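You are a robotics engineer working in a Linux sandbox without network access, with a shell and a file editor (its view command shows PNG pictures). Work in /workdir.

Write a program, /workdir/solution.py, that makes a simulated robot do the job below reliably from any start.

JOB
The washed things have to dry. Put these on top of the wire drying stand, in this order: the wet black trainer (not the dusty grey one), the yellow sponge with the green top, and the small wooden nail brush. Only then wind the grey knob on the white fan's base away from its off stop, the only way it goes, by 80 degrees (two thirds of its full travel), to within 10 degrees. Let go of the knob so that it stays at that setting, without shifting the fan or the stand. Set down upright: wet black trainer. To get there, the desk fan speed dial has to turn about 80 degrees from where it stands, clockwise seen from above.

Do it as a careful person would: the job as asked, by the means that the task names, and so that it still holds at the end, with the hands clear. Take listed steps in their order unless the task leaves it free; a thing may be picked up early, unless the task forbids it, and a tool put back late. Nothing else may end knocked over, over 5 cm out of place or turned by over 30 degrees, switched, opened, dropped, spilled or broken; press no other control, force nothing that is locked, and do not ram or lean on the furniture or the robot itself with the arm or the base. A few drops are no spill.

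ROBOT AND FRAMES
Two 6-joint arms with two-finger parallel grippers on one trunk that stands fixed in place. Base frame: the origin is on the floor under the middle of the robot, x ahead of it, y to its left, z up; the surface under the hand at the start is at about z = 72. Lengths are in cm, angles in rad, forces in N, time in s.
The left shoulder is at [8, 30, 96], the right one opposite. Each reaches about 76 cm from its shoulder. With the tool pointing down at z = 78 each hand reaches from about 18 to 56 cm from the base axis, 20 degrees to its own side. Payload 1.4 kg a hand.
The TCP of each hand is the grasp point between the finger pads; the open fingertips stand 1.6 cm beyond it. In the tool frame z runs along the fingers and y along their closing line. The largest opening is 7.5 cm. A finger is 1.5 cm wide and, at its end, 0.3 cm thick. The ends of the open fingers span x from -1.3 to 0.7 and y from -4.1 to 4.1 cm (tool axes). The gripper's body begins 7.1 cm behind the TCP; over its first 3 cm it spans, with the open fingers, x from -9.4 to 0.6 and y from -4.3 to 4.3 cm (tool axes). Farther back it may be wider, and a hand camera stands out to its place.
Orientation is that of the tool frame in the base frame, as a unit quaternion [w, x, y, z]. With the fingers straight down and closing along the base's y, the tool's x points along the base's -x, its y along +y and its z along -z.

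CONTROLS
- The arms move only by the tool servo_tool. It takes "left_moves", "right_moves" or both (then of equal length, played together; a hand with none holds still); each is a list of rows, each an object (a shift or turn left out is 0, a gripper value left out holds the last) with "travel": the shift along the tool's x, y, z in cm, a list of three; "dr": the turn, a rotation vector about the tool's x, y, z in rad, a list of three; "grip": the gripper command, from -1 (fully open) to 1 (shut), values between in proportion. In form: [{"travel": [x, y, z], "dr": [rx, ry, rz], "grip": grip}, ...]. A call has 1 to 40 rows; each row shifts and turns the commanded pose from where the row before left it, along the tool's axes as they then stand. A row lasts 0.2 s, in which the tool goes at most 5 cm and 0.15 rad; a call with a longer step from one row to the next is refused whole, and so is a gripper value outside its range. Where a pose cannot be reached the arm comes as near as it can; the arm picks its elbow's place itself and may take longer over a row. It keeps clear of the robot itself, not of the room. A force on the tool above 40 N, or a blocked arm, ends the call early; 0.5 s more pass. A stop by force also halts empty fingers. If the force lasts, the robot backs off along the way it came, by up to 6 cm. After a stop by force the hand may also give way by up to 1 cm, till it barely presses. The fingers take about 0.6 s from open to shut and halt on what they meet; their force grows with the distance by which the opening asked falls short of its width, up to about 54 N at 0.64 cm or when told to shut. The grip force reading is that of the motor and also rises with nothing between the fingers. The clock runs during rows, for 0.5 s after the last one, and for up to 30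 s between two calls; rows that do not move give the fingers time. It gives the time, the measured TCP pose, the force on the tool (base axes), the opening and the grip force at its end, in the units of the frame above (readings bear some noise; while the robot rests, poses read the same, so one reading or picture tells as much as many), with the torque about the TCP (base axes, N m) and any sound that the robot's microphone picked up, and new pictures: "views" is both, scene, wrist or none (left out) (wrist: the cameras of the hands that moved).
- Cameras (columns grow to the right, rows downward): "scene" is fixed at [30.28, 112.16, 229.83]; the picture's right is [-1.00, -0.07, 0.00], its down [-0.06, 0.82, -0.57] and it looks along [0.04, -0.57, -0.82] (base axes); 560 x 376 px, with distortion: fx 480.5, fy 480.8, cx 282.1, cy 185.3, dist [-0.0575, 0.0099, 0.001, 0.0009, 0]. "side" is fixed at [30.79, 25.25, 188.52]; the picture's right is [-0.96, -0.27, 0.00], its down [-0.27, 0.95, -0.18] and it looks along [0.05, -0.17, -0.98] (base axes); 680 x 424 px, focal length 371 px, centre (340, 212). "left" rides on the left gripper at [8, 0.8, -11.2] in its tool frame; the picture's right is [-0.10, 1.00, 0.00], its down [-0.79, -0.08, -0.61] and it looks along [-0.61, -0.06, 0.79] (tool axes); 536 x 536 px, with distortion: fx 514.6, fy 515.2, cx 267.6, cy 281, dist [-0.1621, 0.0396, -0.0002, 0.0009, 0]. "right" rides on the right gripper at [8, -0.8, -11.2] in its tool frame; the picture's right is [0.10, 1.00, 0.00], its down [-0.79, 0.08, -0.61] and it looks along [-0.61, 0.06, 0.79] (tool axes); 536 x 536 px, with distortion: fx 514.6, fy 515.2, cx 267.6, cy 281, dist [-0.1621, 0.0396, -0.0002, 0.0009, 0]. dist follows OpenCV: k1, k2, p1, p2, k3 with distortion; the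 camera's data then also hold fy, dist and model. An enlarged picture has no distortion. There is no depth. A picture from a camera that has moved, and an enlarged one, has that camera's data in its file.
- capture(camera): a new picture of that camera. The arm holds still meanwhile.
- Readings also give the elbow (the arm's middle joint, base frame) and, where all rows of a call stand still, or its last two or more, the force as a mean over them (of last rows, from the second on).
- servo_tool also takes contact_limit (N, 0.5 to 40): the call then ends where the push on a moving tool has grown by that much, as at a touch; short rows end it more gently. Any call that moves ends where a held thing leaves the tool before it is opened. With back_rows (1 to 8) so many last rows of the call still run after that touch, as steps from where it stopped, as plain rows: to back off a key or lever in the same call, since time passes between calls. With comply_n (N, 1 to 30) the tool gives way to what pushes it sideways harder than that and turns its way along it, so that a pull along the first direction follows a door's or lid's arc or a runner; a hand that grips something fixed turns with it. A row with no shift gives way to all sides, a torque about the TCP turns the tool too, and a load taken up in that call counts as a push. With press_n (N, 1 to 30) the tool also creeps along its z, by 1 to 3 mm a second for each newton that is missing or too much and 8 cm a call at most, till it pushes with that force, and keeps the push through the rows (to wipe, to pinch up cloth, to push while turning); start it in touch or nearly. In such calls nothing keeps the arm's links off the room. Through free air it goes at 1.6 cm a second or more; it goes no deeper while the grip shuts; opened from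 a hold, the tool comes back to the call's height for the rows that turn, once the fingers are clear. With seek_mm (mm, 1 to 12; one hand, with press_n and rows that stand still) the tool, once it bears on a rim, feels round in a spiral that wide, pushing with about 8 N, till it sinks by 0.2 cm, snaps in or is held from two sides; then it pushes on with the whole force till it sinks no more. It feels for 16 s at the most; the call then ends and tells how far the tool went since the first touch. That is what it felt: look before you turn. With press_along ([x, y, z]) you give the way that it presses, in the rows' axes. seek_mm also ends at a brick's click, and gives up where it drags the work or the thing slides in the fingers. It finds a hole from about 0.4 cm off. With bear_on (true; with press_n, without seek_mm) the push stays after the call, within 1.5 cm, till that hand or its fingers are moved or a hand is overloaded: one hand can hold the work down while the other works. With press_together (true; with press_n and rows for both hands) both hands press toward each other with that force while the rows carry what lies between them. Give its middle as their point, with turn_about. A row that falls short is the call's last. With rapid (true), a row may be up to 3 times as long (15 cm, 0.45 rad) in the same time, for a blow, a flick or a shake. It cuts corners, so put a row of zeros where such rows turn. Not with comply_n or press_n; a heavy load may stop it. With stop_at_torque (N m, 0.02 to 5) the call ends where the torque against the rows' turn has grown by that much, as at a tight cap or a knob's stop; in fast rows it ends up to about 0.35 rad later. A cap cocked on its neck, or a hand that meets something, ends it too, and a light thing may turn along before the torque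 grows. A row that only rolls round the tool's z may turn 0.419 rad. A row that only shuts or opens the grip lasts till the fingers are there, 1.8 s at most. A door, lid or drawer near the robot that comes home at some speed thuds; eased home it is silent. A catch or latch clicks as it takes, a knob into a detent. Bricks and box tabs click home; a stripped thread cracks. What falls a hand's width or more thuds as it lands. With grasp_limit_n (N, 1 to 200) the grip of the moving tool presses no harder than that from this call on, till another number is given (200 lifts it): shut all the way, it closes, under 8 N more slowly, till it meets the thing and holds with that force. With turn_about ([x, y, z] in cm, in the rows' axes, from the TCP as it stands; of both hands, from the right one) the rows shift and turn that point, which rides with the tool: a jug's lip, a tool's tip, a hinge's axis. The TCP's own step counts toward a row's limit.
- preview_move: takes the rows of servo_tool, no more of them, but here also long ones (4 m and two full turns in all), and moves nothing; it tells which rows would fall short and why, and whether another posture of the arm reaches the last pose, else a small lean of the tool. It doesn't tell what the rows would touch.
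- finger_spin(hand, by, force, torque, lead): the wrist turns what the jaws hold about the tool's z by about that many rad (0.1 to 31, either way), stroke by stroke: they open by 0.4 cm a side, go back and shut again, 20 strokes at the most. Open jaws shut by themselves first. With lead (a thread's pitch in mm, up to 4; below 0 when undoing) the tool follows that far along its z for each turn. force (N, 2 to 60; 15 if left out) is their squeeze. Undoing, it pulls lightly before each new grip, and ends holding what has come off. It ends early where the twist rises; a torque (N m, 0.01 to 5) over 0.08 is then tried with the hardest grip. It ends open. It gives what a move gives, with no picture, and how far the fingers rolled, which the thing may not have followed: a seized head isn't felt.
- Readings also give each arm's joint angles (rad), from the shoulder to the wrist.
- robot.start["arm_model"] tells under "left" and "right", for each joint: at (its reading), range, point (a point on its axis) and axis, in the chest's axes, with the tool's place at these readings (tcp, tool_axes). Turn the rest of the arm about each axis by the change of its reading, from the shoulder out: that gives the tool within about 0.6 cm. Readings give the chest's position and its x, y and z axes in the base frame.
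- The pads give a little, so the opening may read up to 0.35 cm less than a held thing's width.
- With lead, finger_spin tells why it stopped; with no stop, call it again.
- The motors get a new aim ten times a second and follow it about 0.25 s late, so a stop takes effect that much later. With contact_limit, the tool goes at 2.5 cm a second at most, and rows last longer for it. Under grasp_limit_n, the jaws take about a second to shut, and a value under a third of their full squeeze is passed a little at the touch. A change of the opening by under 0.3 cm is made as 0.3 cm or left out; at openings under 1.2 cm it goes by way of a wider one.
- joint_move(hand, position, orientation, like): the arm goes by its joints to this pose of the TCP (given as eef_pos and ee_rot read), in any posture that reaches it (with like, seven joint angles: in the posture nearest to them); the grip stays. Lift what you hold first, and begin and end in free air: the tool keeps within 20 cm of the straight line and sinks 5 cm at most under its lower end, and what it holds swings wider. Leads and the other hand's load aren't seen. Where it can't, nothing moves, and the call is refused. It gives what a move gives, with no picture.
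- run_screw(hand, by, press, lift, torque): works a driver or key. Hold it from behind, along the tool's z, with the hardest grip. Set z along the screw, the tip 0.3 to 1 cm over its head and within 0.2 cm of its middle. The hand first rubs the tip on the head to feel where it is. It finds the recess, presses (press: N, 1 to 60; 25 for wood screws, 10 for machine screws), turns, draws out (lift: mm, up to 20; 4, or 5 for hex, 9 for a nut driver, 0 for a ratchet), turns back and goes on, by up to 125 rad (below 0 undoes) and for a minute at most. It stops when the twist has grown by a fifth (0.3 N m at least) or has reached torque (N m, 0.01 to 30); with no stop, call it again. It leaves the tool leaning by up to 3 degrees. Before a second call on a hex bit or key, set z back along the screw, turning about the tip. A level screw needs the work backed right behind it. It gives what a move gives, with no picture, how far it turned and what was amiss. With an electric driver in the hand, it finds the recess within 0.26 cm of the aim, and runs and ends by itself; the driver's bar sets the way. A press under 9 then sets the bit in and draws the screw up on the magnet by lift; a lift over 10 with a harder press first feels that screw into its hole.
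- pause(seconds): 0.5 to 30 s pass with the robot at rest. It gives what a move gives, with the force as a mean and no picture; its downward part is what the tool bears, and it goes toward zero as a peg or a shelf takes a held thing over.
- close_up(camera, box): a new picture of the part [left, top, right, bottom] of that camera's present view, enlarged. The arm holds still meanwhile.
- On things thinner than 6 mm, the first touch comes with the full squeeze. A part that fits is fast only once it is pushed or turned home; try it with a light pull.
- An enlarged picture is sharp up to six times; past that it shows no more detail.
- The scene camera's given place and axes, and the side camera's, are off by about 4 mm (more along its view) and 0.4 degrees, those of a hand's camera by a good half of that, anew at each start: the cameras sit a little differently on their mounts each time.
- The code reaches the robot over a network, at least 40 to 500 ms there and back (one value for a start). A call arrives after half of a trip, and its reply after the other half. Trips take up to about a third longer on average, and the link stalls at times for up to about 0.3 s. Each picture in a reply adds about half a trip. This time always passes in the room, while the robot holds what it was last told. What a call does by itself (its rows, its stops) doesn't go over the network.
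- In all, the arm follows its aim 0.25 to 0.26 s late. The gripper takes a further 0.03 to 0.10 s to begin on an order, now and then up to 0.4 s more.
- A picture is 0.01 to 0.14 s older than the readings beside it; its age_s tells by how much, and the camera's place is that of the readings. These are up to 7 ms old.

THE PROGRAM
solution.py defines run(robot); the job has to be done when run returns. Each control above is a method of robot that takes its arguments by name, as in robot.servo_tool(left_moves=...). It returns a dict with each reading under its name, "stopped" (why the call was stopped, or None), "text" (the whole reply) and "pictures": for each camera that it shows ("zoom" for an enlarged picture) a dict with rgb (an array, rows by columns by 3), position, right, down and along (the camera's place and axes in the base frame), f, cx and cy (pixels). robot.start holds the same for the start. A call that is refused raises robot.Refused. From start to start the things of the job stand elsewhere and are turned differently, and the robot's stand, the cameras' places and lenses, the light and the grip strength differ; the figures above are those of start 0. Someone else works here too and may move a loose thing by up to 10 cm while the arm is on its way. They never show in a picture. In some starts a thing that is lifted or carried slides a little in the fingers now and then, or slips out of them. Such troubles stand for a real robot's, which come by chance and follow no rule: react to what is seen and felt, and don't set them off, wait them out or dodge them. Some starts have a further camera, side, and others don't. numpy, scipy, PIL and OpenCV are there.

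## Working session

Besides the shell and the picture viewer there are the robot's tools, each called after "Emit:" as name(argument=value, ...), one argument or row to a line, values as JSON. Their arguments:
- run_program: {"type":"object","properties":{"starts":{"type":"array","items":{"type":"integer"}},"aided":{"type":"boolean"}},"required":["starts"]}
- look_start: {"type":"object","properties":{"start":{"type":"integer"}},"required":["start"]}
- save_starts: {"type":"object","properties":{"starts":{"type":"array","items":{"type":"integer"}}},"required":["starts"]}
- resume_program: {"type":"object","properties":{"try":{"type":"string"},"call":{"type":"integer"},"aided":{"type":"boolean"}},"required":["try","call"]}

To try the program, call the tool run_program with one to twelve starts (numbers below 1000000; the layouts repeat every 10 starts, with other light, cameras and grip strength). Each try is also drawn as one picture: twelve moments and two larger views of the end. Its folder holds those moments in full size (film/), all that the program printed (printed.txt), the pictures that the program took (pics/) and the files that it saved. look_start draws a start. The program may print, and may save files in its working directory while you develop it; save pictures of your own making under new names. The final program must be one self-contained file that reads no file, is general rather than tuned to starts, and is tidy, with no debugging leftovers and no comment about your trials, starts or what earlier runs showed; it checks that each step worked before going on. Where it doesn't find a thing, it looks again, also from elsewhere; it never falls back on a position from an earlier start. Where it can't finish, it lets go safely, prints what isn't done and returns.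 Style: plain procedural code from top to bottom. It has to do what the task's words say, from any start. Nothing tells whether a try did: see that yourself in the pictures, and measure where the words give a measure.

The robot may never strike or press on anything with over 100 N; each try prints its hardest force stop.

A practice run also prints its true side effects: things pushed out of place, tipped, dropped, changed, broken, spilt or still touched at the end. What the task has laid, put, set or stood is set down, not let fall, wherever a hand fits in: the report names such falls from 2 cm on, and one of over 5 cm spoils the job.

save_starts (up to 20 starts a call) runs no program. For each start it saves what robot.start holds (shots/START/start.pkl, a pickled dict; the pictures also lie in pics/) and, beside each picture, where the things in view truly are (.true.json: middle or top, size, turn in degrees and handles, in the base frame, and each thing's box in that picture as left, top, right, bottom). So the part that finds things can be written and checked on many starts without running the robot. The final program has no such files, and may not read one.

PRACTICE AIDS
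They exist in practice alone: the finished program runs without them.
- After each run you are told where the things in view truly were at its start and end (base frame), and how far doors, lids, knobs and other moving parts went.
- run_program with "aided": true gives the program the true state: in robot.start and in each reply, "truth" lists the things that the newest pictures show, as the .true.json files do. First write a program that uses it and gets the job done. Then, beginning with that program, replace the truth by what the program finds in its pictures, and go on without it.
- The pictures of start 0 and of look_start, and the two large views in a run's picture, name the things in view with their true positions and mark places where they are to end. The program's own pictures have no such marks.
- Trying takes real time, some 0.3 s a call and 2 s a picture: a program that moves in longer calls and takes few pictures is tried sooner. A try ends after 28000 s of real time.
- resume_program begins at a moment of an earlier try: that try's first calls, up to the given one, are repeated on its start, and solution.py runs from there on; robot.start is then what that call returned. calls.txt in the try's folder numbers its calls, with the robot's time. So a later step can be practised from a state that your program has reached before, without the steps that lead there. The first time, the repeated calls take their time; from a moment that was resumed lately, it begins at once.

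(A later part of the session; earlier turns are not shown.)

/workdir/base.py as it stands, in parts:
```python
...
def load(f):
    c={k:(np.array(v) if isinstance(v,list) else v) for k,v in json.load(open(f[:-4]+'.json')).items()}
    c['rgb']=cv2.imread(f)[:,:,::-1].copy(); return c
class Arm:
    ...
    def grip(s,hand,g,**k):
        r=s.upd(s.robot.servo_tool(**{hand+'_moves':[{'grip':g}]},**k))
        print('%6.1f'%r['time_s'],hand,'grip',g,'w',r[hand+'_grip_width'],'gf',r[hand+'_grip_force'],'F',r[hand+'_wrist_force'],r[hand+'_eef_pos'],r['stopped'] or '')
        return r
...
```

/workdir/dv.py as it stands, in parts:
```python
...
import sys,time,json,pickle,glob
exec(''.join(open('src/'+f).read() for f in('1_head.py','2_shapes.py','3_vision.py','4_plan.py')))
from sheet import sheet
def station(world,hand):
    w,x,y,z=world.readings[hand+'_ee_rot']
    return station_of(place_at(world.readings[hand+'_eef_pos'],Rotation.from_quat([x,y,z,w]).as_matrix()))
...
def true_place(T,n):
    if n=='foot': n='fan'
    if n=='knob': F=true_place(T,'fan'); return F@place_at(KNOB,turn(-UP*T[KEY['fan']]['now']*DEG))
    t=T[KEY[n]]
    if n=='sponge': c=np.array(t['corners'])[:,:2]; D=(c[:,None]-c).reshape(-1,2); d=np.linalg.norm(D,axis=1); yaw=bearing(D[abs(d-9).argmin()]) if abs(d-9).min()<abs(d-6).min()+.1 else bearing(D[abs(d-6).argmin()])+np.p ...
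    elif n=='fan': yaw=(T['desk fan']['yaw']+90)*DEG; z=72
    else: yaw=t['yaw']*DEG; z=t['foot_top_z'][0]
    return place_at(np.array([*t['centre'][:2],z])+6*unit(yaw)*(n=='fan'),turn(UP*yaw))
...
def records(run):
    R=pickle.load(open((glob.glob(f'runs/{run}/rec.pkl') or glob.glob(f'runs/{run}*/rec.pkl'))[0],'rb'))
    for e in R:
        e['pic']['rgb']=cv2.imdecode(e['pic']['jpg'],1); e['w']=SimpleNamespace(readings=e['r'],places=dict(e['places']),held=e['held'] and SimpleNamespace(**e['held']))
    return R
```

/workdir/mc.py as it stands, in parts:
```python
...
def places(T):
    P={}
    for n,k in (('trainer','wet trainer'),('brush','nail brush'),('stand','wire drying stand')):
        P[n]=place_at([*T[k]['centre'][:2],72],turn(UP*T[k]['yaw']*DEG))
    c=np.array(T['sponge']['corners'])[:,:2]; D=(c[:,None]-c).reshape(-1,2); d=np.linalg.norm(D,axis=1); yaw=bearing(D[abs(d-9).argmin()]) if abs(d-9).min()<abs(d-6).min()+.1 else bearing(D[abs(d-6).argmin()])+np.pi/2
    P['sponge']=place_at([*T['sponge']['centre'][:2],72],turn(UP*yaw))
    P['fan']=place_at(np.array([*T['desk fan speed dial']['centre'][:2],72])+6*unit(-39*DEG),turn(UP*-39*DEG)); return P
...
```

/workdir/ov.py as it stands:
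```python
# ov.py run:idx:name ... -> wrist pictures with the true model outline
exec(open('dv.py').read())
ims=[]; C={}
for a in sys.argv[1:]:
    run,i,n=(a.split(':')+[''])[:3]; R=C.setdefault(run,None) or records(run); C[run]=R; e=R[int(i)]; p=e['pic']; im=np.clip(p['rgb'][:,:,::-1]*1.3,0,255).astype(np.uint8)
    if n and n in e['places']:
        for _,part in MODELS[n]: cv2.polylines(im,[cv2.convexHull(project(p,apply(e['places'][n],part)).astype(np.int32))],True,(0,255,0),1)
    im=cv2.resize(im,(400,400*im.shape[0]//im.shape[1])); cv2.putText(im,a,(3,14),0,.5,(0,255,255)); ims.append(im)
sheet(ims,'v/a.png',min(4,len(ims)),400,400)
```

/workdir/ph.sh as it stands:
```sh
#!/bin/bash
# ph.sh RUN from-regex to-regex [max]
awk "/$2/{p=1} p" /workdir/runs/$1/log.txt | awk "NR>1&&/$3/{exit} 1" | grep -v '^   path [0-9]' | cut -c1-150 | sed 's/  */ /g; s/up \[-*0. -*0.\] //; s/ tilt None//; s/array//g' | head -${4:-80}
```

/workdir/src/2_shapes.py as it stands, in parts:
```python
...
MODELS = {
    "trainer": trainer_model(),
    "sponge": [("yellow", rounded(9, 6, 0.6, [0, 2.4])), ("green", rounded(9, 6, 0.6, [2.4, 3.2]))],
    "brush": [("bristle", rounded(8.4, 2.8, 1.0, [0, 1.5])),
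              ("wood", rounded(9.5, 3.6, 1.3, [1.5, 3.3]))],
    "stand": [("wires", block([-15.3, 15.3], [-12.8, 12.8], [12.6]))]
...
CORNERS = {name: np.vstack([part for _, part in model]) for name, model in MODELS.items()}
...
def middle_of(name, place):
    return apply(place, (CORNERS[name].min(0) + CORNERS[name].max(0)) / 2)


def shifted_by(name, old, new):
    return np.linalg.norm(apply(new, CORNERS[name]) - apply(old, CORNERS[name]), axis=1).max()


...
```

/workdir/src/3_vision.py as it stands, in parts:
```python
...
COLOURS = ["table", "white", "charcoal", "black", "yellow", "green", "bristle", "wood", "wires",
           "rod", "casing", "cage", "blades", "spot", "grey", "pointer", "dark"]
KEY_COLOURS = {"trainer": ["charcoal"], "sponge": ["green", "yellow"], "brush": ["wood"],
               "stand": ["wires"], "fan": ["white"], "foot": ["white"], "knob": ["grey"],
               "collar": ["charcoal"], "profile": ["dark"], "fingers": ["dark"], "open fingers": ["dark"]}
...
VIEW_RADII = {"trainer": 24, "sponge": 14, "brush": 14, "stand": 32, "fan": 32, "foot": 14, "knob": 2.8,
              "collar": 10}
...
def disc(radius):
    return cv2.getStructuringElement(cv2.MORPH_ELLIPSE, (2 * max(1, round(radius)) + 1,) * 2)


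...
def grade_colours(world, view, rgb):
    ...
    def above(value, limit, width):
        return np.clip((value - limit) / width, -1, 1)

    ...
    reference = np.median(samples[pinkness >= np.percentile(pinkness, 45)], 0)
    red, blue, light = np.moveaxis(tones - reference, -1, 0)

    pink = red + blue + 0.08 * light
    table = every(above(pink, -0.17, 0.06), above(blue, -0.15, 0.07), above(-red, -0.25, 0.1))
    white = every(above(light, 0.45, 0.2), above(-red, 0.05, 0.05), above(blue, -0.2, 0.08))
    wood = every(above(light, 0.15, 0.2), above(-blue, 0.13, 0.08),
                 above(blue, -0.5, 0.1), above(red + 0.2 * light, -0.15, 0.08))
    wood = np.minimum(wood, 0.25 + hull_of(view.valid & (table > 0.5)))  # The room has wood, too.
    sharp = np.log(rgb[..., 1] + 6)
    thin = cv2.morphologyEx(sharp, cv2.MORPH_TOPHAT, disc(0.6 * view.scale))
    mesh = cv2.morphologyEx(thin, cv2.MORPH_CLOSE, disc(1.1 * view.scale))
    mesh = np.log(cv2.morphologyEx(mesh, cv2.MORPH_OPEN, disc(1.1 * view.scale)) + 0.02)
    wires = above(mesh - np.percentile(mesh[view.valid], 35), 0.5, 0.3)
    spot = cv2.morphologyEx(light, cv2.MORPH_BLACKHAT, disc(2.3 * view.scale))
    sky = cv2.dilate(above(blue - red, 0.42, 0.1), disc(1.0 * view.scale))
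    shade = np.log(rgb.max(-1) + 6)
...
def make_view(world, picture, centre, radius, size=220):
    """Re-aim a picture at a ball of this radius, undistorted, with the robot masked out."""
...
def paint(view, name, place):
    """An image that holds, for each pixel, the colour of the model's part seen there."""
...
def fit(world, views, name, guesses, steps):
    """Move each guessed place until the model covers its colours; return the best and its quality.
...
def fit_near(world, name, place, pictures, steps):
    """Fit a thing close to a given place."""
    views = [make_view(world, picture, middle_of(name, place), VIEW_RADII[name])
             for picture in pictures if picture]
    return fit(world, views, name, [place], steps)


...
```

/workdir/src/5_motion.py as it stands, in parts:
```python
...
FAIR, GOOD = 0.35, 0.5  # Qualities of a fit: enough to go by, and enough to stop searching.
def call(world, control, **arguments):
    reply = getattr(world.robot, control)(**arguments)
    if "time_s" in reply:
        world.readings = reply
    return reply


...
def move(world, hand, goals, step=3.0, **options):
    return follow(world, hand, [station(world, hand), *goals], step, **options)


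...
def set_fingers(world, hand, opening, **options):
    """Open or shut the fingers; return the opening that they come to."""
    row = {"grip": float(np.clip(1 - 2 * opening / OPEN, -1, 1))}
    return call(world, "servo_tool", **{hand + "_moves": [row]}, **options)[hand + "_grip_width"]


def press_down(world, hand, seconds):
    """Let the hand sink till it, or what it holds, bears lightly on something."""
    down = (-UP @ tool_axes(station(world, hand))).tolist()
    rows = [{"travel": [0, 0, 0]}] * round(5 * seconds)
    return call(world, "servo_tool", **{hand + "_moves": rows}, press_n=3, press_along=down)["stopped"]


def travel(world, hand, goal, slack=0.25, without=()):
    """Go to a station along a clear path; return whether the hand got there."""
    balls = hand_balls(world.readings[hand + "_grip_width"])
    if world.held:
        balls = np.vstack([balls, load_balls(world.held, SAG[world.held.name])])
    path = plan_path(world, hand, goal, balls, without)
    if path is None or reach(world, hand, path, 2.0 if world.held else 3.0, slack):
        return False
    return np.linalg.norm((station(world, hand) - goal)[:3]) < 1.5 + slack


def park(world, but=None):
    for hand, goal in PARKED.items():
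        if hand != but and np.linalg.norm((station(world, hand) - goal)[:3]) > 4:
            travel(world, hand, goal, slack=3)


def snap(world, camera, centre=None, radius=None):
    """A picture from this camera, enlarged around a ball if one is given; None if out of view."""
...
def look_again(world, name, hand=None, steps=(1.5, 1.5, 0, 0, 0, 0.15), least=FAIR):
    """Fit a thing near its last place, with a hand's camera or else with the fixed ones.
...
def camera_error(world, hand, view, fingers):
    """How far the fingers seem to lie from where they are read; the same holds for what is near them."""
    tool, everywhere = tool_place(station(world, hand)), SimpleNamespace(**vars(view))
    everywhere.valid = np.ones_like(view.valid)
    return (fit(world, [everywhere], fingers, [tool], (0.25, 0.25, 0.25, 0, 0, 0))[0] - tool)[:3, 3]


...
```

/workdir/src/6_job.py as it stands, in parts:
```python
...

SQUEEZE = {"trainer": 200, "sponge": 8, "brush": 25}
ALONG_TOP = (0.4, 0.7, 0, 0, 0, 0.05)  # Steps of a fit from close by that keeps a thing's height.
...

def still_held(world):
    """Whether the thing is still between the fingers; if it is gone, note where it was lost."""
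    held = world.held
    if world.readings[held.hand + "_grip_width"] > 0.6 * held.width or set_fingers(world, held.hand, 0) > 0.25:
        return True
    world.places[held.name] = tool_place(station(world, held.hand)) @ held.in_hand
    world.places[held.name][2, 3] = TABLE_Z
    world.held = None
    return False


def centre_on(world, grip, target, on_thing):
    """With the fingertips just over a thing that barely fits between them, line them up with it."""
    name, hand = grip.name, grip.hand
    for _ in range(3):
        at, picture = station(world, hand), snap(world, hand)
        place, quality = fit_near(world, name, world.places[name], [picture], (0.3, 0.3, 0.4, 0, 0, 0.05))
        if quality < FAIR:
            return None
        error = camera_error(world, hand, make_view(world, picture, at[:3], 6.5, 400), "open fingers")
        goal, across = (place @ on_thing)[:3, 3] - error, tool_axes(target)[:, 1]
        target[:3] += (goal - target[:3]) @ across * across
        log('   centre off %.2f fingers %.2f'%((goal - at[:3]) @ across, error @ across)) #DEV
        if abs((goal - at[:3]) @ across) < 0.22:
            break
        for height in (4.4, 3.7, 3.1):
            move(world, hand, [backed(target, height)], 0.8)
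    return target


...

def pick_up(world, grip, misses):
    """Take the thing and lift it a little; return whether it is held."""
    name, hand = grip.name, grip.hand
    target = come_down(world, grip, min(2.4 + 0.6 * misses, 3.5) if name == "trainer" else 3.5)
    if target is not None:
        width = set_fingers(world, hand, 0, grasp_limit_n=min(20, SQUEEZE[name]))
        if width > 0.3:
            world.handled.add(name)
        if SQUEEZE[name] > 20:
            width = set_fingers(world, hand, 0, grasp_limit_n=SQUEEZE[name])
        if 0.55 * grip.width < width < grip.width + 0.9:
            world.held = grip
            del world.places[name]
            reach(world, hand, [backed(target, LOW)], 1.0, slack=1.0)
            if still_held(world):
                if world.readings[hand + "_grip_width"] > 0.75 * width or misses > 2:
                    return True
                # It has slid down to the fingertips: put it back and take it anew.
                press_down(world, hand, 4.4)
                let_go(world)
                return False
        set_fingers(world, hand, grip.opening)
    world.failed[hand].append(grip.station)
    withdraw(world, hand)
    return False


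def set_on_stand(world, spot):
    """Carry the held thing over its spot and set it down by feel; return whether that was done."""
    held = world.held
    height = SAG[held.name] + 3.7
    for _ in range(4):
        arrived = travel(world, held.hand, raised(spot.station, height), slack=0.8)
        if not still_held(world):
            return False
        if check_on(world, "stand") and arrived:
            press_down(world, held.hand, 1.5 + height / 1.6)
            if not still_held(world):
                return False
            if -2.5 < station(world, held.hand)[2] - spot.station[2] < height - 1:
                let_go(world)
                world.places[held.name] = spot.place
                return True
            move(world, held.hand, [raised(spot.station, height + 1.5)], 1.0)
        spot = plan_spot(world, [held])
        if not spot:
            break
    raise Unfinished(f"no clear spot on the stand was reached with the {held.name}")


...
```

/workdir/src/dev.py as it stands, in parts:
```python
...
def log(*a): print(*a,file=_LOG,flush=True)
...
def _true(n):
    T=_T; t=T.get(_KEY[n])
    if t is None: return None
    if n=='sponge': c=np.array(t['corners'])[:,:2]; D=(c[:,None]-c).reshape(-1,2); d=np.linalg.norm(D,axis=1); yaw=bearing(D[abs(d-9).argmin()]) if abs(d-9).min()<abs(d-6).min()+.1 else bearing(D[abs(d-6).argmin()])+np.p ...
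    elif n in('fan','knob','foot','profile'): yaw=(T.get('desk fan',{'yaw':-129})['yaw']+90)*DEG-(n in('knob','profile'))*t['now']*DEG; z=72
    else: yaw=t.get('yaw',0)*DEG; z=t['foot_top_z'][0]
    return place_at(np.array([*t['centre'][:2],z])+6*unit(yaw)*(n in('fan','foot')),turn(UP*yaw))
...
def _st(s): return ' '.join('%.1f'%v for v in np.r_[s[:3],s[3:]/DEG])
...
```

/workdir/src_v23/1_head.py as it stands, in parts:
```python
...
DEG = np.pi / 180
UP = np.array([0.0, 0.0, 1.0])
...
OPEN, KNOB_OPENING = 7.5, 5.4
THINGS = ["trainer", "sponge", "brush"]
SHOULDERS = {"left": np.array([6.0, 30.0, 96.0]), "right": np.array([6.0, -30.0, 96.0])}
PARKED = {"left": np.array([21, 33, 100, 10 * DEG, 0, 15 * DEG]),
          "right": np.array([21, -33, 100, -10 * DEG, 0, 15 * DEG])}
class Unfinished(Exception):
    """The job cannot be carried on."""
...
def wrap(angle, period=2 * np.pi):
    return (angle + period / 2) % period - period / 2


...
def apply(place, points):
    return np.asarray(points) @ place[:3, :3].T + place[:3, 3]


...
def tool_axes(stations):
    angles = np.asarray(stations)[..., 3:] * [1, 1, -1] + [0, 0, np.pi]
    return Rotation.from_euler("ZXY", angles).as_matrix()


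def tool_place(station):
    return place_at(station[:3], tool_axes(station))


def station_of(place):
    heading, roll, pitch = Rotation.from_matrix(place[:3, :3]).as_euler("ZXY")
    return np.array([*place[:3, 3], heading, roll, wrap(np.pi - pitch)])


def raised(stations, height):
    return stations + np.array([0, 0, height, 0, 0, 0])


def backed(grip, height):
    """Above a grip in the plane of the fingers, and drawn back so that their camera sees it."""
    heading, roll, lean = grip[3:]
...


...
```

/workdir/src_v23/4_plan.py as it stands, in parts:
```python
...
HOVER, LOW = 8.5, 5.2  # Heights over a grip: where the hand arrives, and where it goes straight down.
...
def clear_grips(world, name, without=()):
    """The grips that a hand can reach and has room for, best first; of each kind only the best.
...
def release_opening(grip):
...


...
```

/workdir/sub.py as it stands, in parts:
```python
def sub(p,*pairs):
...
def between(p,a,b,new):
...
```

View /workdir/v/a.png

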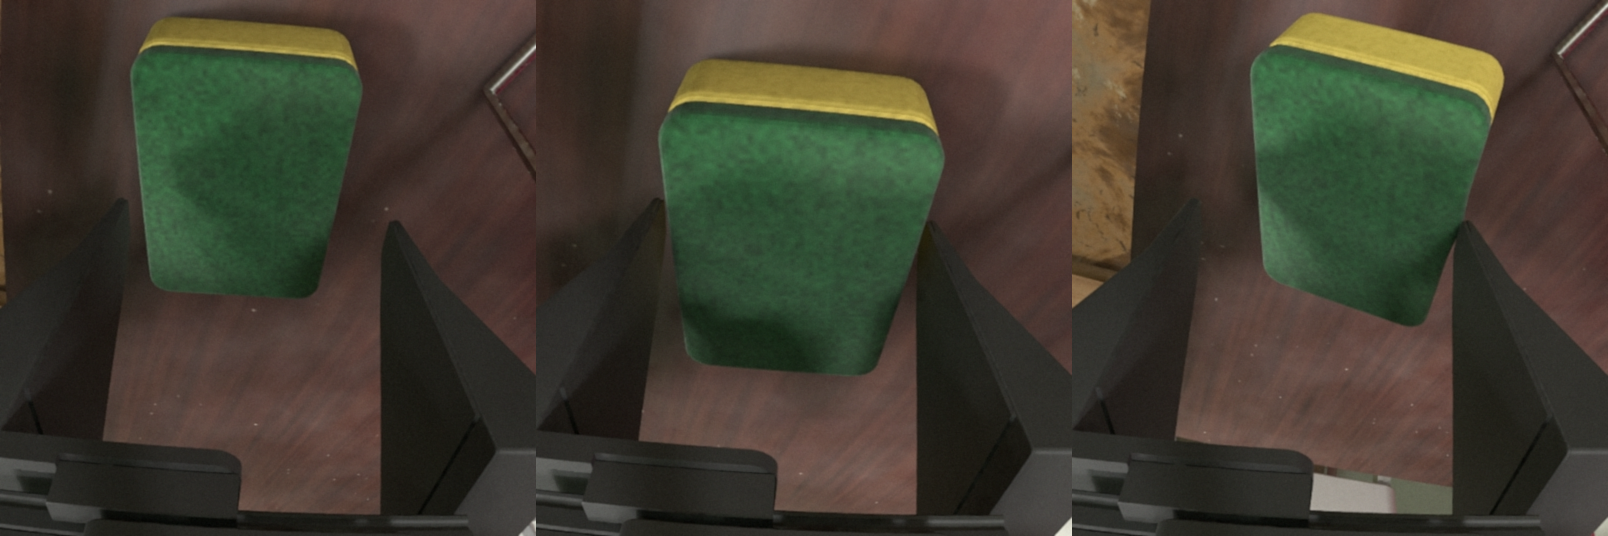

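```bash
cd /workdir && cat > t24.py <<'E'
exec(open('dv.py').read())
part=int(sys.argv[1])
MODELS['f2']=[('charcoal',p) for _,p in MODELS['open fingers']]; CORNERS['f2']=CORNERS['open fingers']; KEY_COLOURS['f2']=['charcoal']
for d in ['024_start%d'%i for i in (80,83,86,90,91,92,93,94,95,96,97,98)][part::2]:
    R=records(d); out=[[],[],[]]
    for e in R:
        if e['camera']!='right' or e['key']=='zoom' or e['r']['right_grip_width']<7.4: continue
        t=tool_place(station(e['w'],'right')); e['w'].places={}
        if t[2,3]>84 or t[0,3]>48: continue
        v=make_view(e['w'],e['pic'],t[:3,3],6.5,400); v.valid[:]=True
        v2=make_view(e['w'],e['pic'],apply(t,[0,0,1]),4.6,300); v2.valid[:]=True
        for k,(vv,m,st) in enumerate([(v,'open fingers',(.25,.25,.25,0,0,0)),(v2,'open fingers',(.25,.25,.25,0,0,0)),(v2,'f2',(.25,.25,.25,0,0,0))]):
            F,_=fit(e['w'],[vv],m,[t],st); out[k].append((np.linalg.inv(t)@F)[1,3])
    print(d[-2:],' | '.join(' '.join('%5.2f'%x for x in o[:4]) for o in out))
E
export OMP_NUM_THREADS=1 OPENBLAS_NUM_THREADS=1; (python3 t24.py 0 > o1.txt & python3 t24.py 1 > o2.txt; wait); sort o1.txt o2.txt
```

```text
80 -0.10 -0.20 -0.15 | -0.10 -0.19 -0.15 | -0.14 -0.20 -0.69
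83  0.08  0.08  0.05 -0.06 |  0.08  0.09  0.05 -0.06 |  0.09  0.09 -0.05  0.05
86 -0.05 -0.06 -0.05 | -0.05 -0.08 -0.06 |  0.20  0.19  0.87
90  0.05 -0.02  0.02 |  0.05 -0.01  0.03 |  0.04 -0.03 -0.69
91 -0.10 -0.11 -0.07 | -0.10 -0.10 -0.07 | -0.09 -0.10 -0.43
92  0.02  0.02 -0.00 -0.04 |  0.02  0.02  0.01 -0.03 |  0.01  0.01  0.03 -0.02
93  0.20  0.20  0.06  0.03 |  0.20  0.20  0.05  0.02 | -0.16  0.22  0.24  0.04
94 -0.25 -0.25 -0.21 | -0.22 -0.19 -0.20 |  0.04  0.01 -0.05
95 -0.02 -0.04 -0.01  0.01 | -0.02 -0.05 -0.00  0.00 | -0.03 -0.05  0.17  0.18
96  0.17  0.14  0.28  0.15 |  0.17  0.15  0.28  0.16 |  0.40  0.36 -0.52  0.12
97  0.53  0.49 |  0.54  0.50 |  0.33  0.43
98  0.22  0.25  0.21  0.34 |  0.23  0.26  0.23  0.24 |  0.23  0.26  0.31  0.49
```

```bash
cd /workdir && grep -E "fit brush|search brush" runs/025_start96/log.txt | cut -c1-100 | head -8; python3 ov.py 025_start98:21:brush 025_start98:22:brush 025_start98:23:brush 025_start98:28:brush 025_start96:24:brush 025_start96:25:brush 025_start96:26:brush 025_start96:31:brush
```

```text
   search brush #1 q 0.76 (array([29.4, 13.5, 72. ]), array([0., 0., 1.])) err [0.2 0.1 0.  0. ] til
   fit brush #21 q 0.24 up [0. 0.] moved 4.7 err [ 1.9  1.7 -3.8  6.1] tilt 0
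   search brush #23 q 0.76 (array([29.3, 13.5, 72. ]), array([0., 0., 1.])) err [ 0.1  0.1  0.  -0.2
   fit brush #24 q 0.32 up [0. 0.] moved 4.7 err [ 1.8  2.1 -3.6  5.9] tilt 0
   search brush #26 q 0.77 (array([29.4, 13.5, 72. ]), array([0., 0., 1.])) err [ 0.2  0.1  0.  -0.1
   fit brush #27 q 0.97 up [0. 0.] moved 1.5 err [ 0.5 -0.3 -1.3  0.9] tilt 0
   fit brush #28 q 0.95 up [0. 0.] moved 0.8 err [ 0.6  0.4 -1.3 -1.4] tilt 0
   fit brush #29 q 0.36 up [0. 0.] moved 0.5 err [ 0.8  0.8 -1.3 -1.4] tilt 0
```

View /workdir/v/a.png

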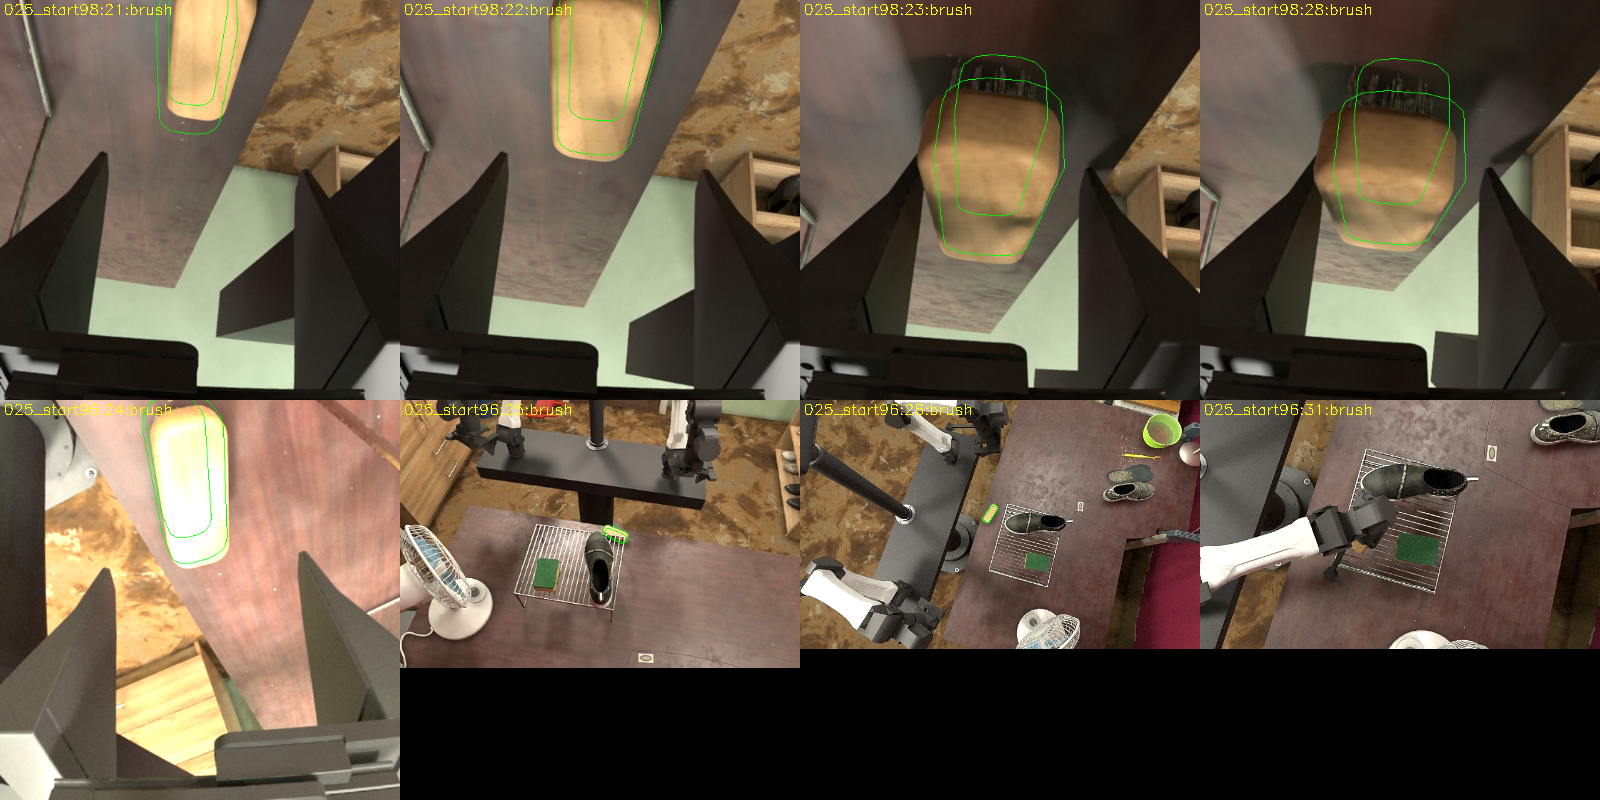

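```bash
cd /workdir && cat > t25.py <<'E'
# collect brush pictures: t25.py collect | eval part
exec(open('dv.py').read())
import re
if sys.argv[1]=='collect':
    D=[]
    for d in sorted(glob.glob('runs/02[0-5]*/log.txt')):
        L=open(d).read()
        idx=[(int(a),float(b)) for a,b in re.findall(r'fit brush #(\d+) q (\S+)',L)]
        if not idx: continue
        R=records(d.split('/')[1])
        for i,q in idx:
            e=R[i]
            if e['camera'] in SHOULDERS and 'nail brush' in e['T'] and e['T']['nail brush'].get('tilt',0)<5:
                s=station(e['w'],e['camera']); P=e['w'].places['brush']
                if np.linalg.norm(true_place(e['T'],'brush')[:3,3]-P[:3,3])>4: continue
                h=s[2]-P[2,3]-2.3; kind='stand' if P[2,3]>80 else 'last' if h<2.5 else 'low' if h<7.2 else 'hover'
                del e['pic']['jpg']; D.append((d[5:8]+'/'+d[14:16]+':%d'%i,kind,q,e))
    pickle.dump(D,open('brush.pkl','wb')); print(len(D))
else:
    D=pickle.load(open('brush.pkl','rb')); out={}
    ST={'hover':(1,1,.6,0,0,.1),'low':(.4,.7,0,0,0,.05),'stand':(.4,.7,0,0,0,.05),'last':eval(sys.argv[3]) if len(sys.argv)>3 else (.3,.3,0,0,0,0)}
    for tag,kind,q0,e in D[int(sys.argv[2])::2]:
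        P0=e['w'].places['brush']; P,q=fit_near(e['w'],'brush',P0,[e['pic']],ST[kind]); out.setdefault(kind,[]).append((q,tag,q0,shifted_by('brush',P0,P)))
    for k,v in out.items(): print(k,len(v),'median %.2f'%np.median([x[0] for x in v]),' '.join('%s %.2f(%.2f,m%.1f)'%(t,q,q0,m) for q,t,q0,m in sorted(v)[:5]))
E
export OMP_NUM_THREADS=1 OPENBLAS_NUM_THREADS=1; python3 t25.py collect; (python3 t25.py eval 0 > o1.txt & python3 t25.py eval 1 > o2.txt; wait); sort o1.txt o2.txt; python3 - <<'E'
exec(open('dv.py').read())
D=pickle.load(open('brush.pkl','rb'))
for tag,kind,q0,e in D:
    if kind=='last' and q0<0.45 or tag in('025/96:24',):
        P=e['w'].places['brush']; v=make_view(e['w'],e['pic'],middle_of('brush',P),14); m=cv2.erode(np.uint8(paint(v,'brush',P)==1+COLOURS.index('wood')),disc(4))>0
        print(tag,q0,'rbl p20',np.percentile(v.tones[m],20,axis=0).round(2),'p80',np.percentile(v.tones[m],80,axis=0).round(2),'ref',v.reference.round(2))
E
```

```text
181
hover 12 median 0.93 025/96:24 0.32(0.32,m4.7) 020/69:15 0.83(0.84,m2.8) 023/83:22 0.89(0.89,m0.6) 023/84:24 0.91(0.91,m2.1) 021/61:21 0.92(0.92,m2.5)
hover 40 median 0.92 025/96:21 0.24(0.24,m4.7) 020/60:11 0.70(0.69,m3.4) 022/75:17 0.72(0.72,m1.8) 024/83:18 0.78(0.78,m0.6) 025/98:31 0.79(0.79,m2.4)
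last 10 median 0.32 021/61:23 0.01(-0.00,m1.4) 025/98:37 0.09(0.09,m1.2) 024/98:20 0.15(0.15,m1.3) 025/98:28 0.20(0.20,m1.2) 023/84:26 0.32(0.32,m0.3)
last 35 median 0.56 025/98:23 0.04(0.04,m1.2) 022/78:20 0.15(0.15,m1.2) 020/65:14 0.16(0.16,m1.1) 025/98:33 0.19(0.19,m0.3) 024/93:19 0.23(0.23,m0.5)
low 10 median 0.92 021/61:25 0.76(0.83,m3.4) 023/84:25 0.81(0.81,m0.4) 021/61:22 0.82(0.82,m1.2) 025/98:27 0.90(0.90,m0.5) 023/83:23 0.91(0.91,m0.2)
low 36 median 0.89 023/88:19 0.52(0.52,m0.3) 021/61:28 0.55(0.86,m2.3) 022/75:18 0.68(0.68,m0.1) 020/62:12 0.72(0.72,m0.2) 024/83:19 0.79(0.79,m0.2)
stand 32 median 0.75 024/92:22 0.40(0.40,m0.8) 021/61:33 0.41(0.43,m3.1) 024/86:28 0.42(0.42,m0.3) 024/97:24 0.44(0.44,m1.5) 024/91:23 0.53(0.53,m1.7)
stand 6 median 0.62 023/83:27 0.39(0.39,m0.4) 023/82:27 0.56(0.56,m0.7) 025/98:44 0.59(0.59,m1.5) 020/69:19 0.65(0.64,m0.6) 023/84:29 0.76(0.76,m0.9)
020/60:13 0.27 rbl p20 [-0.12 -0.34  0.35] p80 [-0.03 -0.24  0.77] ref [ 0.36 -0.18  4.09]
020/64:14 0.31 rbl p20 [-0.2  -0.34  1.13] p80 [-0.19 -0.32  1.3 ] ref [ 0.43 -0.08  3.62]
020/65:14 0.16 rbl p20 [-0.05 -0.4   0.31] p80 [ 0.   -0.33  0.86] ref [ 0.26 -0.09  3.96]
020/69:17 0.32 rbl p20 [-0.1  -0.36  0.4 ] p80 [-0.06 -0.29  0.73] ref [ 0.31 -0.07  4.02]
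021/61:23 -0.0 rbl p20 [-0.19 -0.37  0.24] p80 [-0.11 -0.19  0.48] ref [ 0.41 -0.14  4.28]
021/63:23 0.32 rbl p20 [-0.13 -0.36  0.7 ] p80 [-0.08 -0.29  1.07] ref [ 0.37 -0.11  3.91]
021/68:15 0.27 rbl p20 [ 0.05 -0.37 -0.14] p80 [ 0.13 -0.29  0.47] ref [ 0.14 -0.05  4.23]
022/78:20 0.15 rbl p20 [ 0.05 -0.37  0.03] p80 [ 0.1  -0.34  0.51] ref [ 0.16 -0.03  4.52]
023/84:26 0.32 rbl p20 [-0.17 -0.33  1.05] p80 [-0.15 -0.31  1.18] ref [ 0.37 -0.09  3.84]
024/83:20 0.24 rbl p20 [-0.15 -0.36  0.73] p80 [-0.12 -0.29  1.08] ref [ 0.37 -0.09  3.99]
024/93:19 0.23 rbl p20 [-0.15 -0.32  0.96] p80 [-0.13 -0.3   1.2 ] ref [ 0.41 -0.14  4.01]
024/95:19 0.4 rbl p20 [-0.12 -0.36  0.62] p80 [-0.06 -0.3   1.07] ref [ 0.39 -0.16  3.96]
024/96:20 0.32 rbl p20 [-0.06 -0.39  0.31] p80 [ 0.01 -0.32  0.68] ref [ 0.26 -0.06  4.18]
024/98:20 0.15 rbl p20 [ 0.11 -0.33  0.25] p80 [ 0.13 -0.3   0.53] ref [ 0.11 -0.08  4.49]
025/96:24 0.32 rbl p20 [-0.3  -0.28  0.73] p80 [-0.27 -0.04  0.76] ref [ 0.3  -0.14  4.8 ]
025/96:29 0.36 rbl p20 [-0.03 -0.39  0.31] p80 [ 0.03 -0.34  0.71] ref [ 0.24 -0.05  4.27]
025/98:23 0.04 rbl p20 [ 0.05 -0.38 -0.19] p80 [ 0.12 -0.32  0.34] ref [ 0.16 -0.06  4.45]
025/98:28 0.2 rbl p20 [ 0.02 -0.36 -0.25] p80 [ 0.12 -0.26  0.34] ref [ 0.16 -0.09  4.41]
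025/98:33 0.19 rbl p20 [-0.09 -0.32  0.41] p80 [ 0.   -0.23  0.8 ] ref [ 0.26 -0.11  4.1 ]
025/98:37 0.09 rbl p20 [ 0.07 -0.38 -0.11] p80 [ 0.12 -0.33  0.39] ref [ 0.15 -0.06  4.44]
```

```bash
cd /workdir && for s in 98 96; do ./ph.sh 026_start$s 'grip 1.00' '== cycle' | head -16; echo; done; grep -h -B2 PRESS runs/02[345]*/log.txt | grep -E "truth|PRESS" | paste - - 2>/dev/null | head -0; python3 - <<'E'
import re,glob
for n,z0 in (('wet trainer',90.3),('sponge',86.4),('nail brush',86.5)):
    out=[]
    for f in sorted(glob.glob('/workdir/runs/02[0-5]*/log.txt')):
        z=None; cur=None
        for l in open(f):
            m=re.match(r'== plan (\w+)',l)
            if m: cur=m[1]
            m=re.match(r'\s+truth %s \[(.*?)\]'%n,l)
            if m: z=eval(m[1])[2]
            if 'PRESS' in l and cur==n.split()[-1] and z>84: out.append(round(z-z0,1))
    print(n,sorted(out))
E
```

```text
 48.9 r n1 grip 1.00 29.1 -29.6 75.0 37.9 0.0 -0.1 w 5.64 F [ 0 -1 1] 
 truth sponge [29.5, -29.0, 78.4] 
 51.0 r n6 28.7 -29.7 79.9 37.8 0.4 -0.9 w 5.63 F [ 0 -1 -2] 
 truth sponge [29.3, -29.0, 83.2] 
 52.6 r n3 28.6 -29.7 84.8 37.9 0.4 -0.9 w 5.63 F [ 0 -1 -4] 
 truth sponge [30.1, -28.9, 79.3] 
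 54.2 r n3 29.3 -29.7 80.7 37.8 -0.2 0.2 w 5.63 F [-2 0 3] 
 truth sponge [30.0, -29.0, 75.5] 
 59.6 r n22 PRESS 29.2 -29.7 76.9 37.8 -0.1 -0.0 w 5.63 F [1 0 1] 
 truth sponge [29.9, -29.1, 73.6] 
 61.0 r n1 grip -1.00 29.2 -29.8 76.9 37.8 0.0 -0.1 w 7.5 F [0 1 1] 
 63.6 r n8 28.7 -29.9 84.9 37.9 0.6 -1.0 w 7.5 F [ 0 0 -2] 

 47.6 r n1 grip 1.00 29.2 -24.4 74.5 71.9 -0.3 7.1 w 5.82 F [-1 -1 2] 
 truth sponge [29.0, -24.2, 78.3] 
 49.7 r n6 28.7 -24.6 79.2 71.9 0.5 6.6 w 5.82 F [-1 0 -4] 
 truth sponge [28.9, -24.2, 83.1] 
 51.3 r n3 28.7 -24.5 84.1 71.9 0.6 6.6 w 5.82 F [ 0 -1 -2] 
 truth sponge [29.5, -24.0, 79.0] 
 52.9 r n3 29.2 -24.4 80.0 71.8 -0.2 7.1 w 5.82 F [-1 0 2] 
 truth sponge [29.5, -24.0, 75.4] 
 58.2 r n22 PRESS 29.2 -24.4 76.3 71.7 -0.1 7.0 w 5.82 F [0 1 1] 
 truth sponge [29.3, -23.9, 73.6] 
 59.6 r n1 grip -1.00 29.2 -24.4 76.3 71.7 -0.0 6.9 w 7.5 F [0 0 2] 
 62.3 r n8 28.6 -25.1 84.2 71.6 0.7 6.3 w 7.5 F [ 0 0 -2] 

wet trainer [0.0, 0.0, 0.0, 0.1, 0.1, 0.1, 0.1, 0.1, 0.1, 0.1, 0.1, 0.1, 0.1, 0.1, 0.1, 0.2, 0.2, 0.2, 0.2, 0.2, 0.2, 0.2, 0.2, 0.2, 0.2, 0.2, 0.3, 0.3, 0.3, 0.3, 0.3, 0.3, 0.4, 0.4, 0.5, 0.5, 0.6, 0.7, 0.7, 0.7, 0.7, 0.8, 0.8, 0.8, 0.8, 0.8, 0.8, 0.9, 0.9, 0.9, 1.0]
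sponge [0.0, 0.0, 0.0, 0.0, 0.0, 0.0, 0.0, 0.0, 0.0, 0.0, 0.0, 0.0, 0.0, 0.0, 0.0, 0.0, 0.0, 0.0, 0.0, 0.0, 0.0, 0.0, 0.1, 0.1, 0.1, 0.1, 0.1, 0.1, 0.1, 0.1, 0.1, 0.1, 0.1, 0.1, 0.1, 0.1, 0.1, 0.2, 0.2, 0.3, 0.3, 0.5, 1.4]
nail brush [0.0, 0.0, 0.0, 0.0, 0.0, 0.0, 0.0, 0.0, 0.0, 0.0, 0.0, 0.0, 0.0, 0.0, 0.1, 0.1, 0.1, 0.1, 0.1, 0.1, 0.1, 0.1, 0.1, 0.1, 0.1, 0.1, 0.1, 0.1, 0.1, 0.1, 0.1, 0.2, 0.2, 0.2, 0.2, 0.2, 0.2, 0.2, 0.3, 1.2]
```

```bash
cd /workdir && python3 - <<'E'
from sub import *
between('5_motion.py','def press_down(','def travel(','''def press_down(world, hand, depth):
    """Let the hand sink, by about depth at most, till it or what it holds bears on something."""
    heights = [station(world, hand)[2]]
    for count in (20, *[8] * int(depth)):
        down = (-UP @ tool_axes(station(world, hand))).tolist()
        reply = call(world, "servo_tool", **{hand + "_moves": [{"travel": [0, 0, 0]}] * count},
                     press_n=3, press_along=down)
        heights.append(station(world, hand)[2])
        if reply["stopped"] or heights[-2] - heights[-1] < 0.5 or heights[0] - heights[-1] > depth:
            return


''')
sub('3_vision.py',('''    wood = np.minimum(wood, 0.25 +''','''    wood = np.maximum(wood, 0.7 * above(rgb[..., 1], 243, 6))  # Close by, it may be overexposed.
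    wood = np.minimum(wood, 0.25 +'''))
between('6_job.py','SQUEEZE = {','def still_held(','''SQUEEZE = {"trainer": 200, "sponge": 6, "brush": 25}
ALONG_TOP = (0.4, 0.7, 0, 0, 0, 0.05)  # Steps of a fit from close by that keeps a thing's height.


def withdraw(world, hand):
    """Lift the open fingers off a thing. Each short step takes up the sideways lag of the last."""
    at = station(world, hand)
    for height in (0.6, 1.0, 1.5, 2.1, 3.0):
        move(world, hand, [backed(at, height)], 0.8)
    move(world, hand, [backed(at, LOW), backed(at, HOVER)], 1.2)


''')
between('6_job.py','def centre_on(','def pick_up(','''def sideways_error(world, grip, target, on_thing):
    """From just over a thing, see how far aside the target lies; None if the thing isn't seen."""
    name, hand, picture = grip.name, grip.hand, snap(world, grip.hand)
    place, quality = fit_near(world, name, world.places[name], [picture], (0.3, 0.3, 0.4, 0, 0, 0.05))
    if quality < FAIR:
        return None
    view, across = make_view(world, picture, station(world, hand)[:3], 6.5, 400), tool_axes(target)[:, 1]
    goal = (place @ on_thing)[:3, 3] - camera_error(world, hand, view, "open fingers")
    log('   centre off %.2f'%((goal - target[:3]) @ across)) #DEV
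    return (target[:3] - goal) @ across * across


def come_down(world, grip, doubt):
    """Bring the open fingers round the thing, looking on the way; return the station reached.

    Return None if the thing isn't seen within doubt (cm) of its place, or the hand is held up.
    """
    name, hand, target = grip.name, grip.hand, grip.station
    on_thing = np.linalg.inv(world.places[name]) @ tool_place(target)
    set_fingers(world, hand, OPEN)
    if not travel(world, hand, backed(target, HOVER), slack=0.8):
        return None
    for height, steps in ((HOVER, (1, 1, 0.6, 0, 0, 0.1)), (LOW, ALONG_TOP)):
        if height == LOW:
            move(world, hand, [backed(target, LOW + 0.6)], 1.0)
            move(world, hand, [backed(target, LOW)], 1.0)
        if look_again(world, name, hand, steps) > doubt:
            return None
        target = station_of(world.places[name] @ on_thing)
        swing = 0.07 * max(grip.clear, 0.7)
        target[2] = grip.station[2] + np.clip(target[2] - grip.station[2], -0.6, 0.9)
        target[3] = grip.station[3] + np.clip(wrap(target[3] - grip.station[3]), -swing, swing)
    set_fingers(world, hand, grip.opening)
    barely_fits = grip.opening == OPEN
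    for height in (4.5, 4.0, 3.5, 3.1, 2.7, 1.5, 0.3, 0):
        move(world, hand, [backed(target, height)], 0.8, contact_limit=14)
        if np.linalg.norm((station(world, hand) - backed(target, height))[:3]) > 1.5:
            world.handled.add(name)
            return None
        if barely_fits and height == 4.0:
            error = sideways_error(world, grip, target, on_thing)
            if error is None:
                return None
            target[:3] -= error
    if barely_fits and look_again(world, name, hand, (0.3, 0.3, 0.4, 0, 0, 0), 0.22) == np.inf:
        world.handled.add(name)  # A finger may have tipped it.
        return None
    return target


def clings(world, grip):
    """Whether a thing that was let go has caught on a fingertip and risen with the hand."""
    resting_place = world.places[grip.name]
    risen = tool_place(raised(station(world, grip.hand), -2)) @ grip.in_hand
    view = make_view(world, snap(world, grip.hand), middle_of(grip.name, risen), VIEW_RADII[grip.name])
    place, quality = fit(world, [view], grip.name, [resting_place, risen], (0.6, 0.6, 0.7, 0.1, 0.1, 0.1))
    log('   clings? q %.2f rise %.1f'%(quality,(place - resting_place)[2, 3])) #DEV
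    return quality > FAIR and (place - resting_place)[2, 3] > 3


def let_go(world):
    held, hand = world.held, world.held.hand
    at, world.held = station(world, hand), None
    world.places[held.name] = tool_place(at) @ held.in_hand
    for _ in range(4):
        set_fingers(world, hand, release_opening(held))
        withdraw(world, hand)
        if held.name != "sponge" or not clings(world, held):
            return
        move(world, hand, [backed(at, LOW), at], 0.8)
        set_fingers(world, hand, 0)
    set_fingers(world, hand, OPEN)
    raise Unfinished("the sponge clings to the fingers")


''')
sub('6_job.py',('press_down(world, hand, 4.4)','press_down(world, hand, LOW + 2)'),
('press_down(world, held.hand, 1.5 + height / 1.6)','press_down(world, held.hand, height + 2.5)'),
('''        for _ in range(3):
            press_down(world, world.held.hand, 6)
''','''        press_down(world, world.held.hand, 30)
'''))
E
cat > x_sponge.py <<'E'

_wd=withdraw; _K={'off':0}
def withdraw(world,hand):
    at=station(world,hand); side=tool_axes(at)[:,1]
    if _K['off']:
        o=np.r_[_K['off']*side,0,0,0]; _K['off']=0
        move(world,hand,[backed(at,1)+o,backed(at,LOW)+o,backed(at,HOVER)],1.0); return
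    dev=[]
    for height in (0.6, 1.0, 1.5, 2.1, 3.0):
        move(world, hand, [backed(at, height)], 0.8); d=(station(world,hand)-at)[:3]; dev.append('%.1f:%.2f'%(d[2],d@side))
    log('   withdraw',*dev)
    move(world, hand, [backed(at, LOW), backed(at, HOVER)], 1.2)
def run(robot):
    world = SimpleNamespace(robot=robot, readings=robot.start, places={}, held=None, handled=set(), failed={hand: [] for hand in SHOULDERS})
    for hand in PARKED: move(world, hand, [raised(station(world, hand), 7), PARKED[hand]])
    for n in ('fan','stand',*THINGS): world.places[n]=_true(n)
    for i,off in enumerate((0,1.0,-1.0,1.4,-1.4,0)):
        world.places['sponge']=_true('sponge')
        grips=[g for g in clear_grips(world,'sponge') if g.hand=='right' and g.merit>-1]
        g=sorted(grips[:5],key=lambda g:g.station[5])[i%3*2]
        log('== cycle',off,_st(g.station))
        ok=pick_up(world,g,3)
        if not ok: print(off,'MISS',end=' | '); park(world); continue
        w=world.readings['right_grip_width']
        press_down(world,'right',8); dz=_T['sponge']['centre'][2]-73.6; _K['off']=off
        let_go(world); snap(world,'right'); snap(world,'scene'); z=_T['sponge']['centre'][2]
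        print('%.1f l%.0f w%.1f dz%.1f%s'%(off,g.station[5]/DEG,w,dz,' STUCK %.1f'%z if z>73.8 else ''),end=' | ')
        if z>73.8: break
E
./build.sh dev x_sponge.py
```

```text
1417 solution.py
```

Emit:
run_program(
  starts=[98,94,97],
  aided=true,
)

```text
start 98: the program ran to its end; ended at 302 s after 178 calls; force stops 0; side effects: none; picture: runs/027_start98/film.png
truly, at the start (base frame, cm): wet trainer middle [36.9, 36.9, 77.5], turned 47.0 degrees; wire drying stand top [49.9, 3.6, 84.8], turned 176.0 degrees; sponge middle [30.0, -29.0, 73.6]; nail brush middle [24.9, 5.3, 73.7], turned 91.0 degrees; desk fan speed dial middle [56.3, -28.2, 76.7], turned to 0.0 degrees (shut 0.0, open 120.0); wire drying stand middle [49.9, 3.6, 78.4], turned 176.0 degrees; desk fan vanes middle [58.5, -30.0, 98.5], turned to -0.6 degrees (shut 0.0, open 180.0); desk fan middle [61.7, -32.6, 91.9], turned -129.0 degrees
truly, at the end (base frame, cm): wet trainer middle [36.9, 36.9, 77.5], turned 47.0 degrees; wire drying stand top [49.9, 3.6, 84.8], turned 176.0 degrees; sponge middle [30.6, -26.8, 73.6]; nail brush middle [24.9, 5.3, 73.7], turned 91.0 degrees; desk fan speed dial middle [56.3, -28.2, 76.7], turned to 0.0 degrees (shut 0.0, open 120.0); desk fan middle [61.7, -32.6, 91.9], turned -129.0 degrees; desk fan vanes middle [58.5, -30.0, 98.5], turned to -0.6 degrees (shut 0.0, open 180.0); wire drying stand middle [49.9, 3.6, 78.4], turned 176.0 degrees
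truly, parts that move: desk fan speed dial turns from 0 (shut) to 120 (open) degrees: 0 at the start, 0 to 0 on the way, 0 at the end; desk fan vanes turns from 0 (shut) to 180 (open) degrees: -0.6 at the start, -0.6 to -0.6 on the way, -0.6 at the end
0.0 l0 w4.8 dz0.0 | 1.0 l21 w4.9 dz0.0 | -1.0 l21 w4.9 dz0.0 | 1.4 l0 w5.2 dz0.0 | -1.4 l14 w4.9 dz0.0 | 0.0 l21 w4.9 dz0.0 |

start 94: the program ran to its end; ended at 262 s after 172 calls; force stops 0; side effects: none; picture: runs/027_start94/film.png
truly, at the start (base frame, cm): wet trainer middle [32.7, 36.1, 77.5], turned 26.0 degrees; wire drying stand top [53.4, -0.4, 84.8], turned 166.0 degrees; sponge middle [29.0, -14.1, 73.6]; nail brush middle [27.9, 9.2, 73.7], turned -127.0 degrees; desk fan speed dial middle [56.3, -33.2, 76.7], turned to 0.0 degrees (shut 0.0, open 120.0); desk fan vanes middle [58.5, -35.0, 98.5], turned to -0.6 degrees (shut 0.0, open 180.0); desk fan middle [61.7, -37.6, 91.9], turned -129.0 degrees; wire drying stand middle [53.4, -0.4, 78.4], turned 166.0 degrees; desk fan cord middle [76.3, -47.8, 73.2]
truly, at the end (base frame, cm): wet trainer middle [32.7, 36.1, 77.5], turned 26.0 degrees; wire drying stand top [53.4, -0.4, 84.8], turned 166.0 degrees; sponge middle [30.7, -13.3, 73.6]; nail brush middle [27.9, 9.2, 73.7], turned -127.0 degrees; desk fan speed dial middle [56.3, -33.2, 76.7], turned to 0.0 degrees (shut 0.0, open 120.0); wire drying stand middle [53.4, -0.4, 78.4], turned 166.0 degrees; desk fan middle [61.7, -37.6, 91.9], turned -129.0 degrees; desk fan vanes middle [58.5, -35.0, 98.5], turned to -0.6 degrees (shut 0.0, open 180.0)
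truly, parts that move: desk fan speed dial turns from 0 (shut) to 120 (open) degrees: 0 at the start, 0 to 0 on the way, 0 at the end; desk fan vanes turns from 0 (shut) to 180 (open) degrees: -0.6 at the start, -0.6 to -0.6 on the way, -0.6 at the end
0.0 l7 w5.4 dz0.0 | 1.0 l14 w5.0 dz0.0 | -1.0 l42 w5.4 dz0.0 | 1.4 l0 w5.5 dz0.0 | -1.4 l28 w4.1 dz0.0 | 0.0 l42 w5.3 dz0.0 |

start 97: the program ran to its end; ended at 251 s after 175 calls; force stops 0; side effects: none; picture: runs/027_start97/film.png
truly, at the start (base frame, cm): wet trainer middle [43.2, 36.4, 77.5], turned 170.0 degrees; wire drying stand top [58.0, 5.5, 84.8], turned 83.0 degrees; sponge middle [44.2, -23.5, 73.6]; nail brush middle [36.4, 16.0, 73.7], turned 152.0 degrees; desk fan speed dial middle [66.3, -28.2, 76.7], turned to 0.0 degrees (shut 0.0, open 120.0); desk fan vanes middle [68.5, -30.0, 98.5], turned to -0.6 degrees (shut 0.0, open 180.0); wire drying stand middle [58.0, 5.5, 78.4], turned 83.0 degrees; desk fan middle [71.7, -32.6, 91.9], turned -129.0 degrees
truly, at the end (base frame, cm): wet trainer middle [43.2, 36.4, 77.5], turned 170.0 degrees; wire drying stand top [58.0, 5.5, 84.8], turned 83.0 degrees; sponge middle [47.9, -22.6, 73.6]; nail brush middle [36.4, 16.0, 73.7], turned 152.0 degrees; desk fan speed dial middle [66.3, -28.2, 76.7], turned to 0.0 degrees (shut 0.0, open 120.0); desk fan middle [71.7, -32.6, 91.9], turned -129.0 degrees; desk fan vanes middle [68.5, -30.0, 98.5], turned to -0.6 degrees (shut 0.0, open 180.0); wire drying stand middle [58.0, 5.5, 78.4], turned 83.0 degrees
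truly, parts that move: desk fan speed dial turns from 0 (shut) to 120 (open) degrees: 0 at the start, 0 to 0 on the way, 0 at the end; desk fan vanes turns from 0 (shut) to 180 (open) degrees: -0.6 at the start, -0.6 to -0.6 on the way, -0.6 at the end
0.0 l7 w5.0 dz0.0 | 1.0 l21 w5.0 dz0.0 | -1.0 l35 w4.8 dz0.0 | 1.4 l7 w5.2 dz0.0 | -1.4 l21 w5.0 dz0.0 | 0.0 l35 w5.0 dz0.0 |
```

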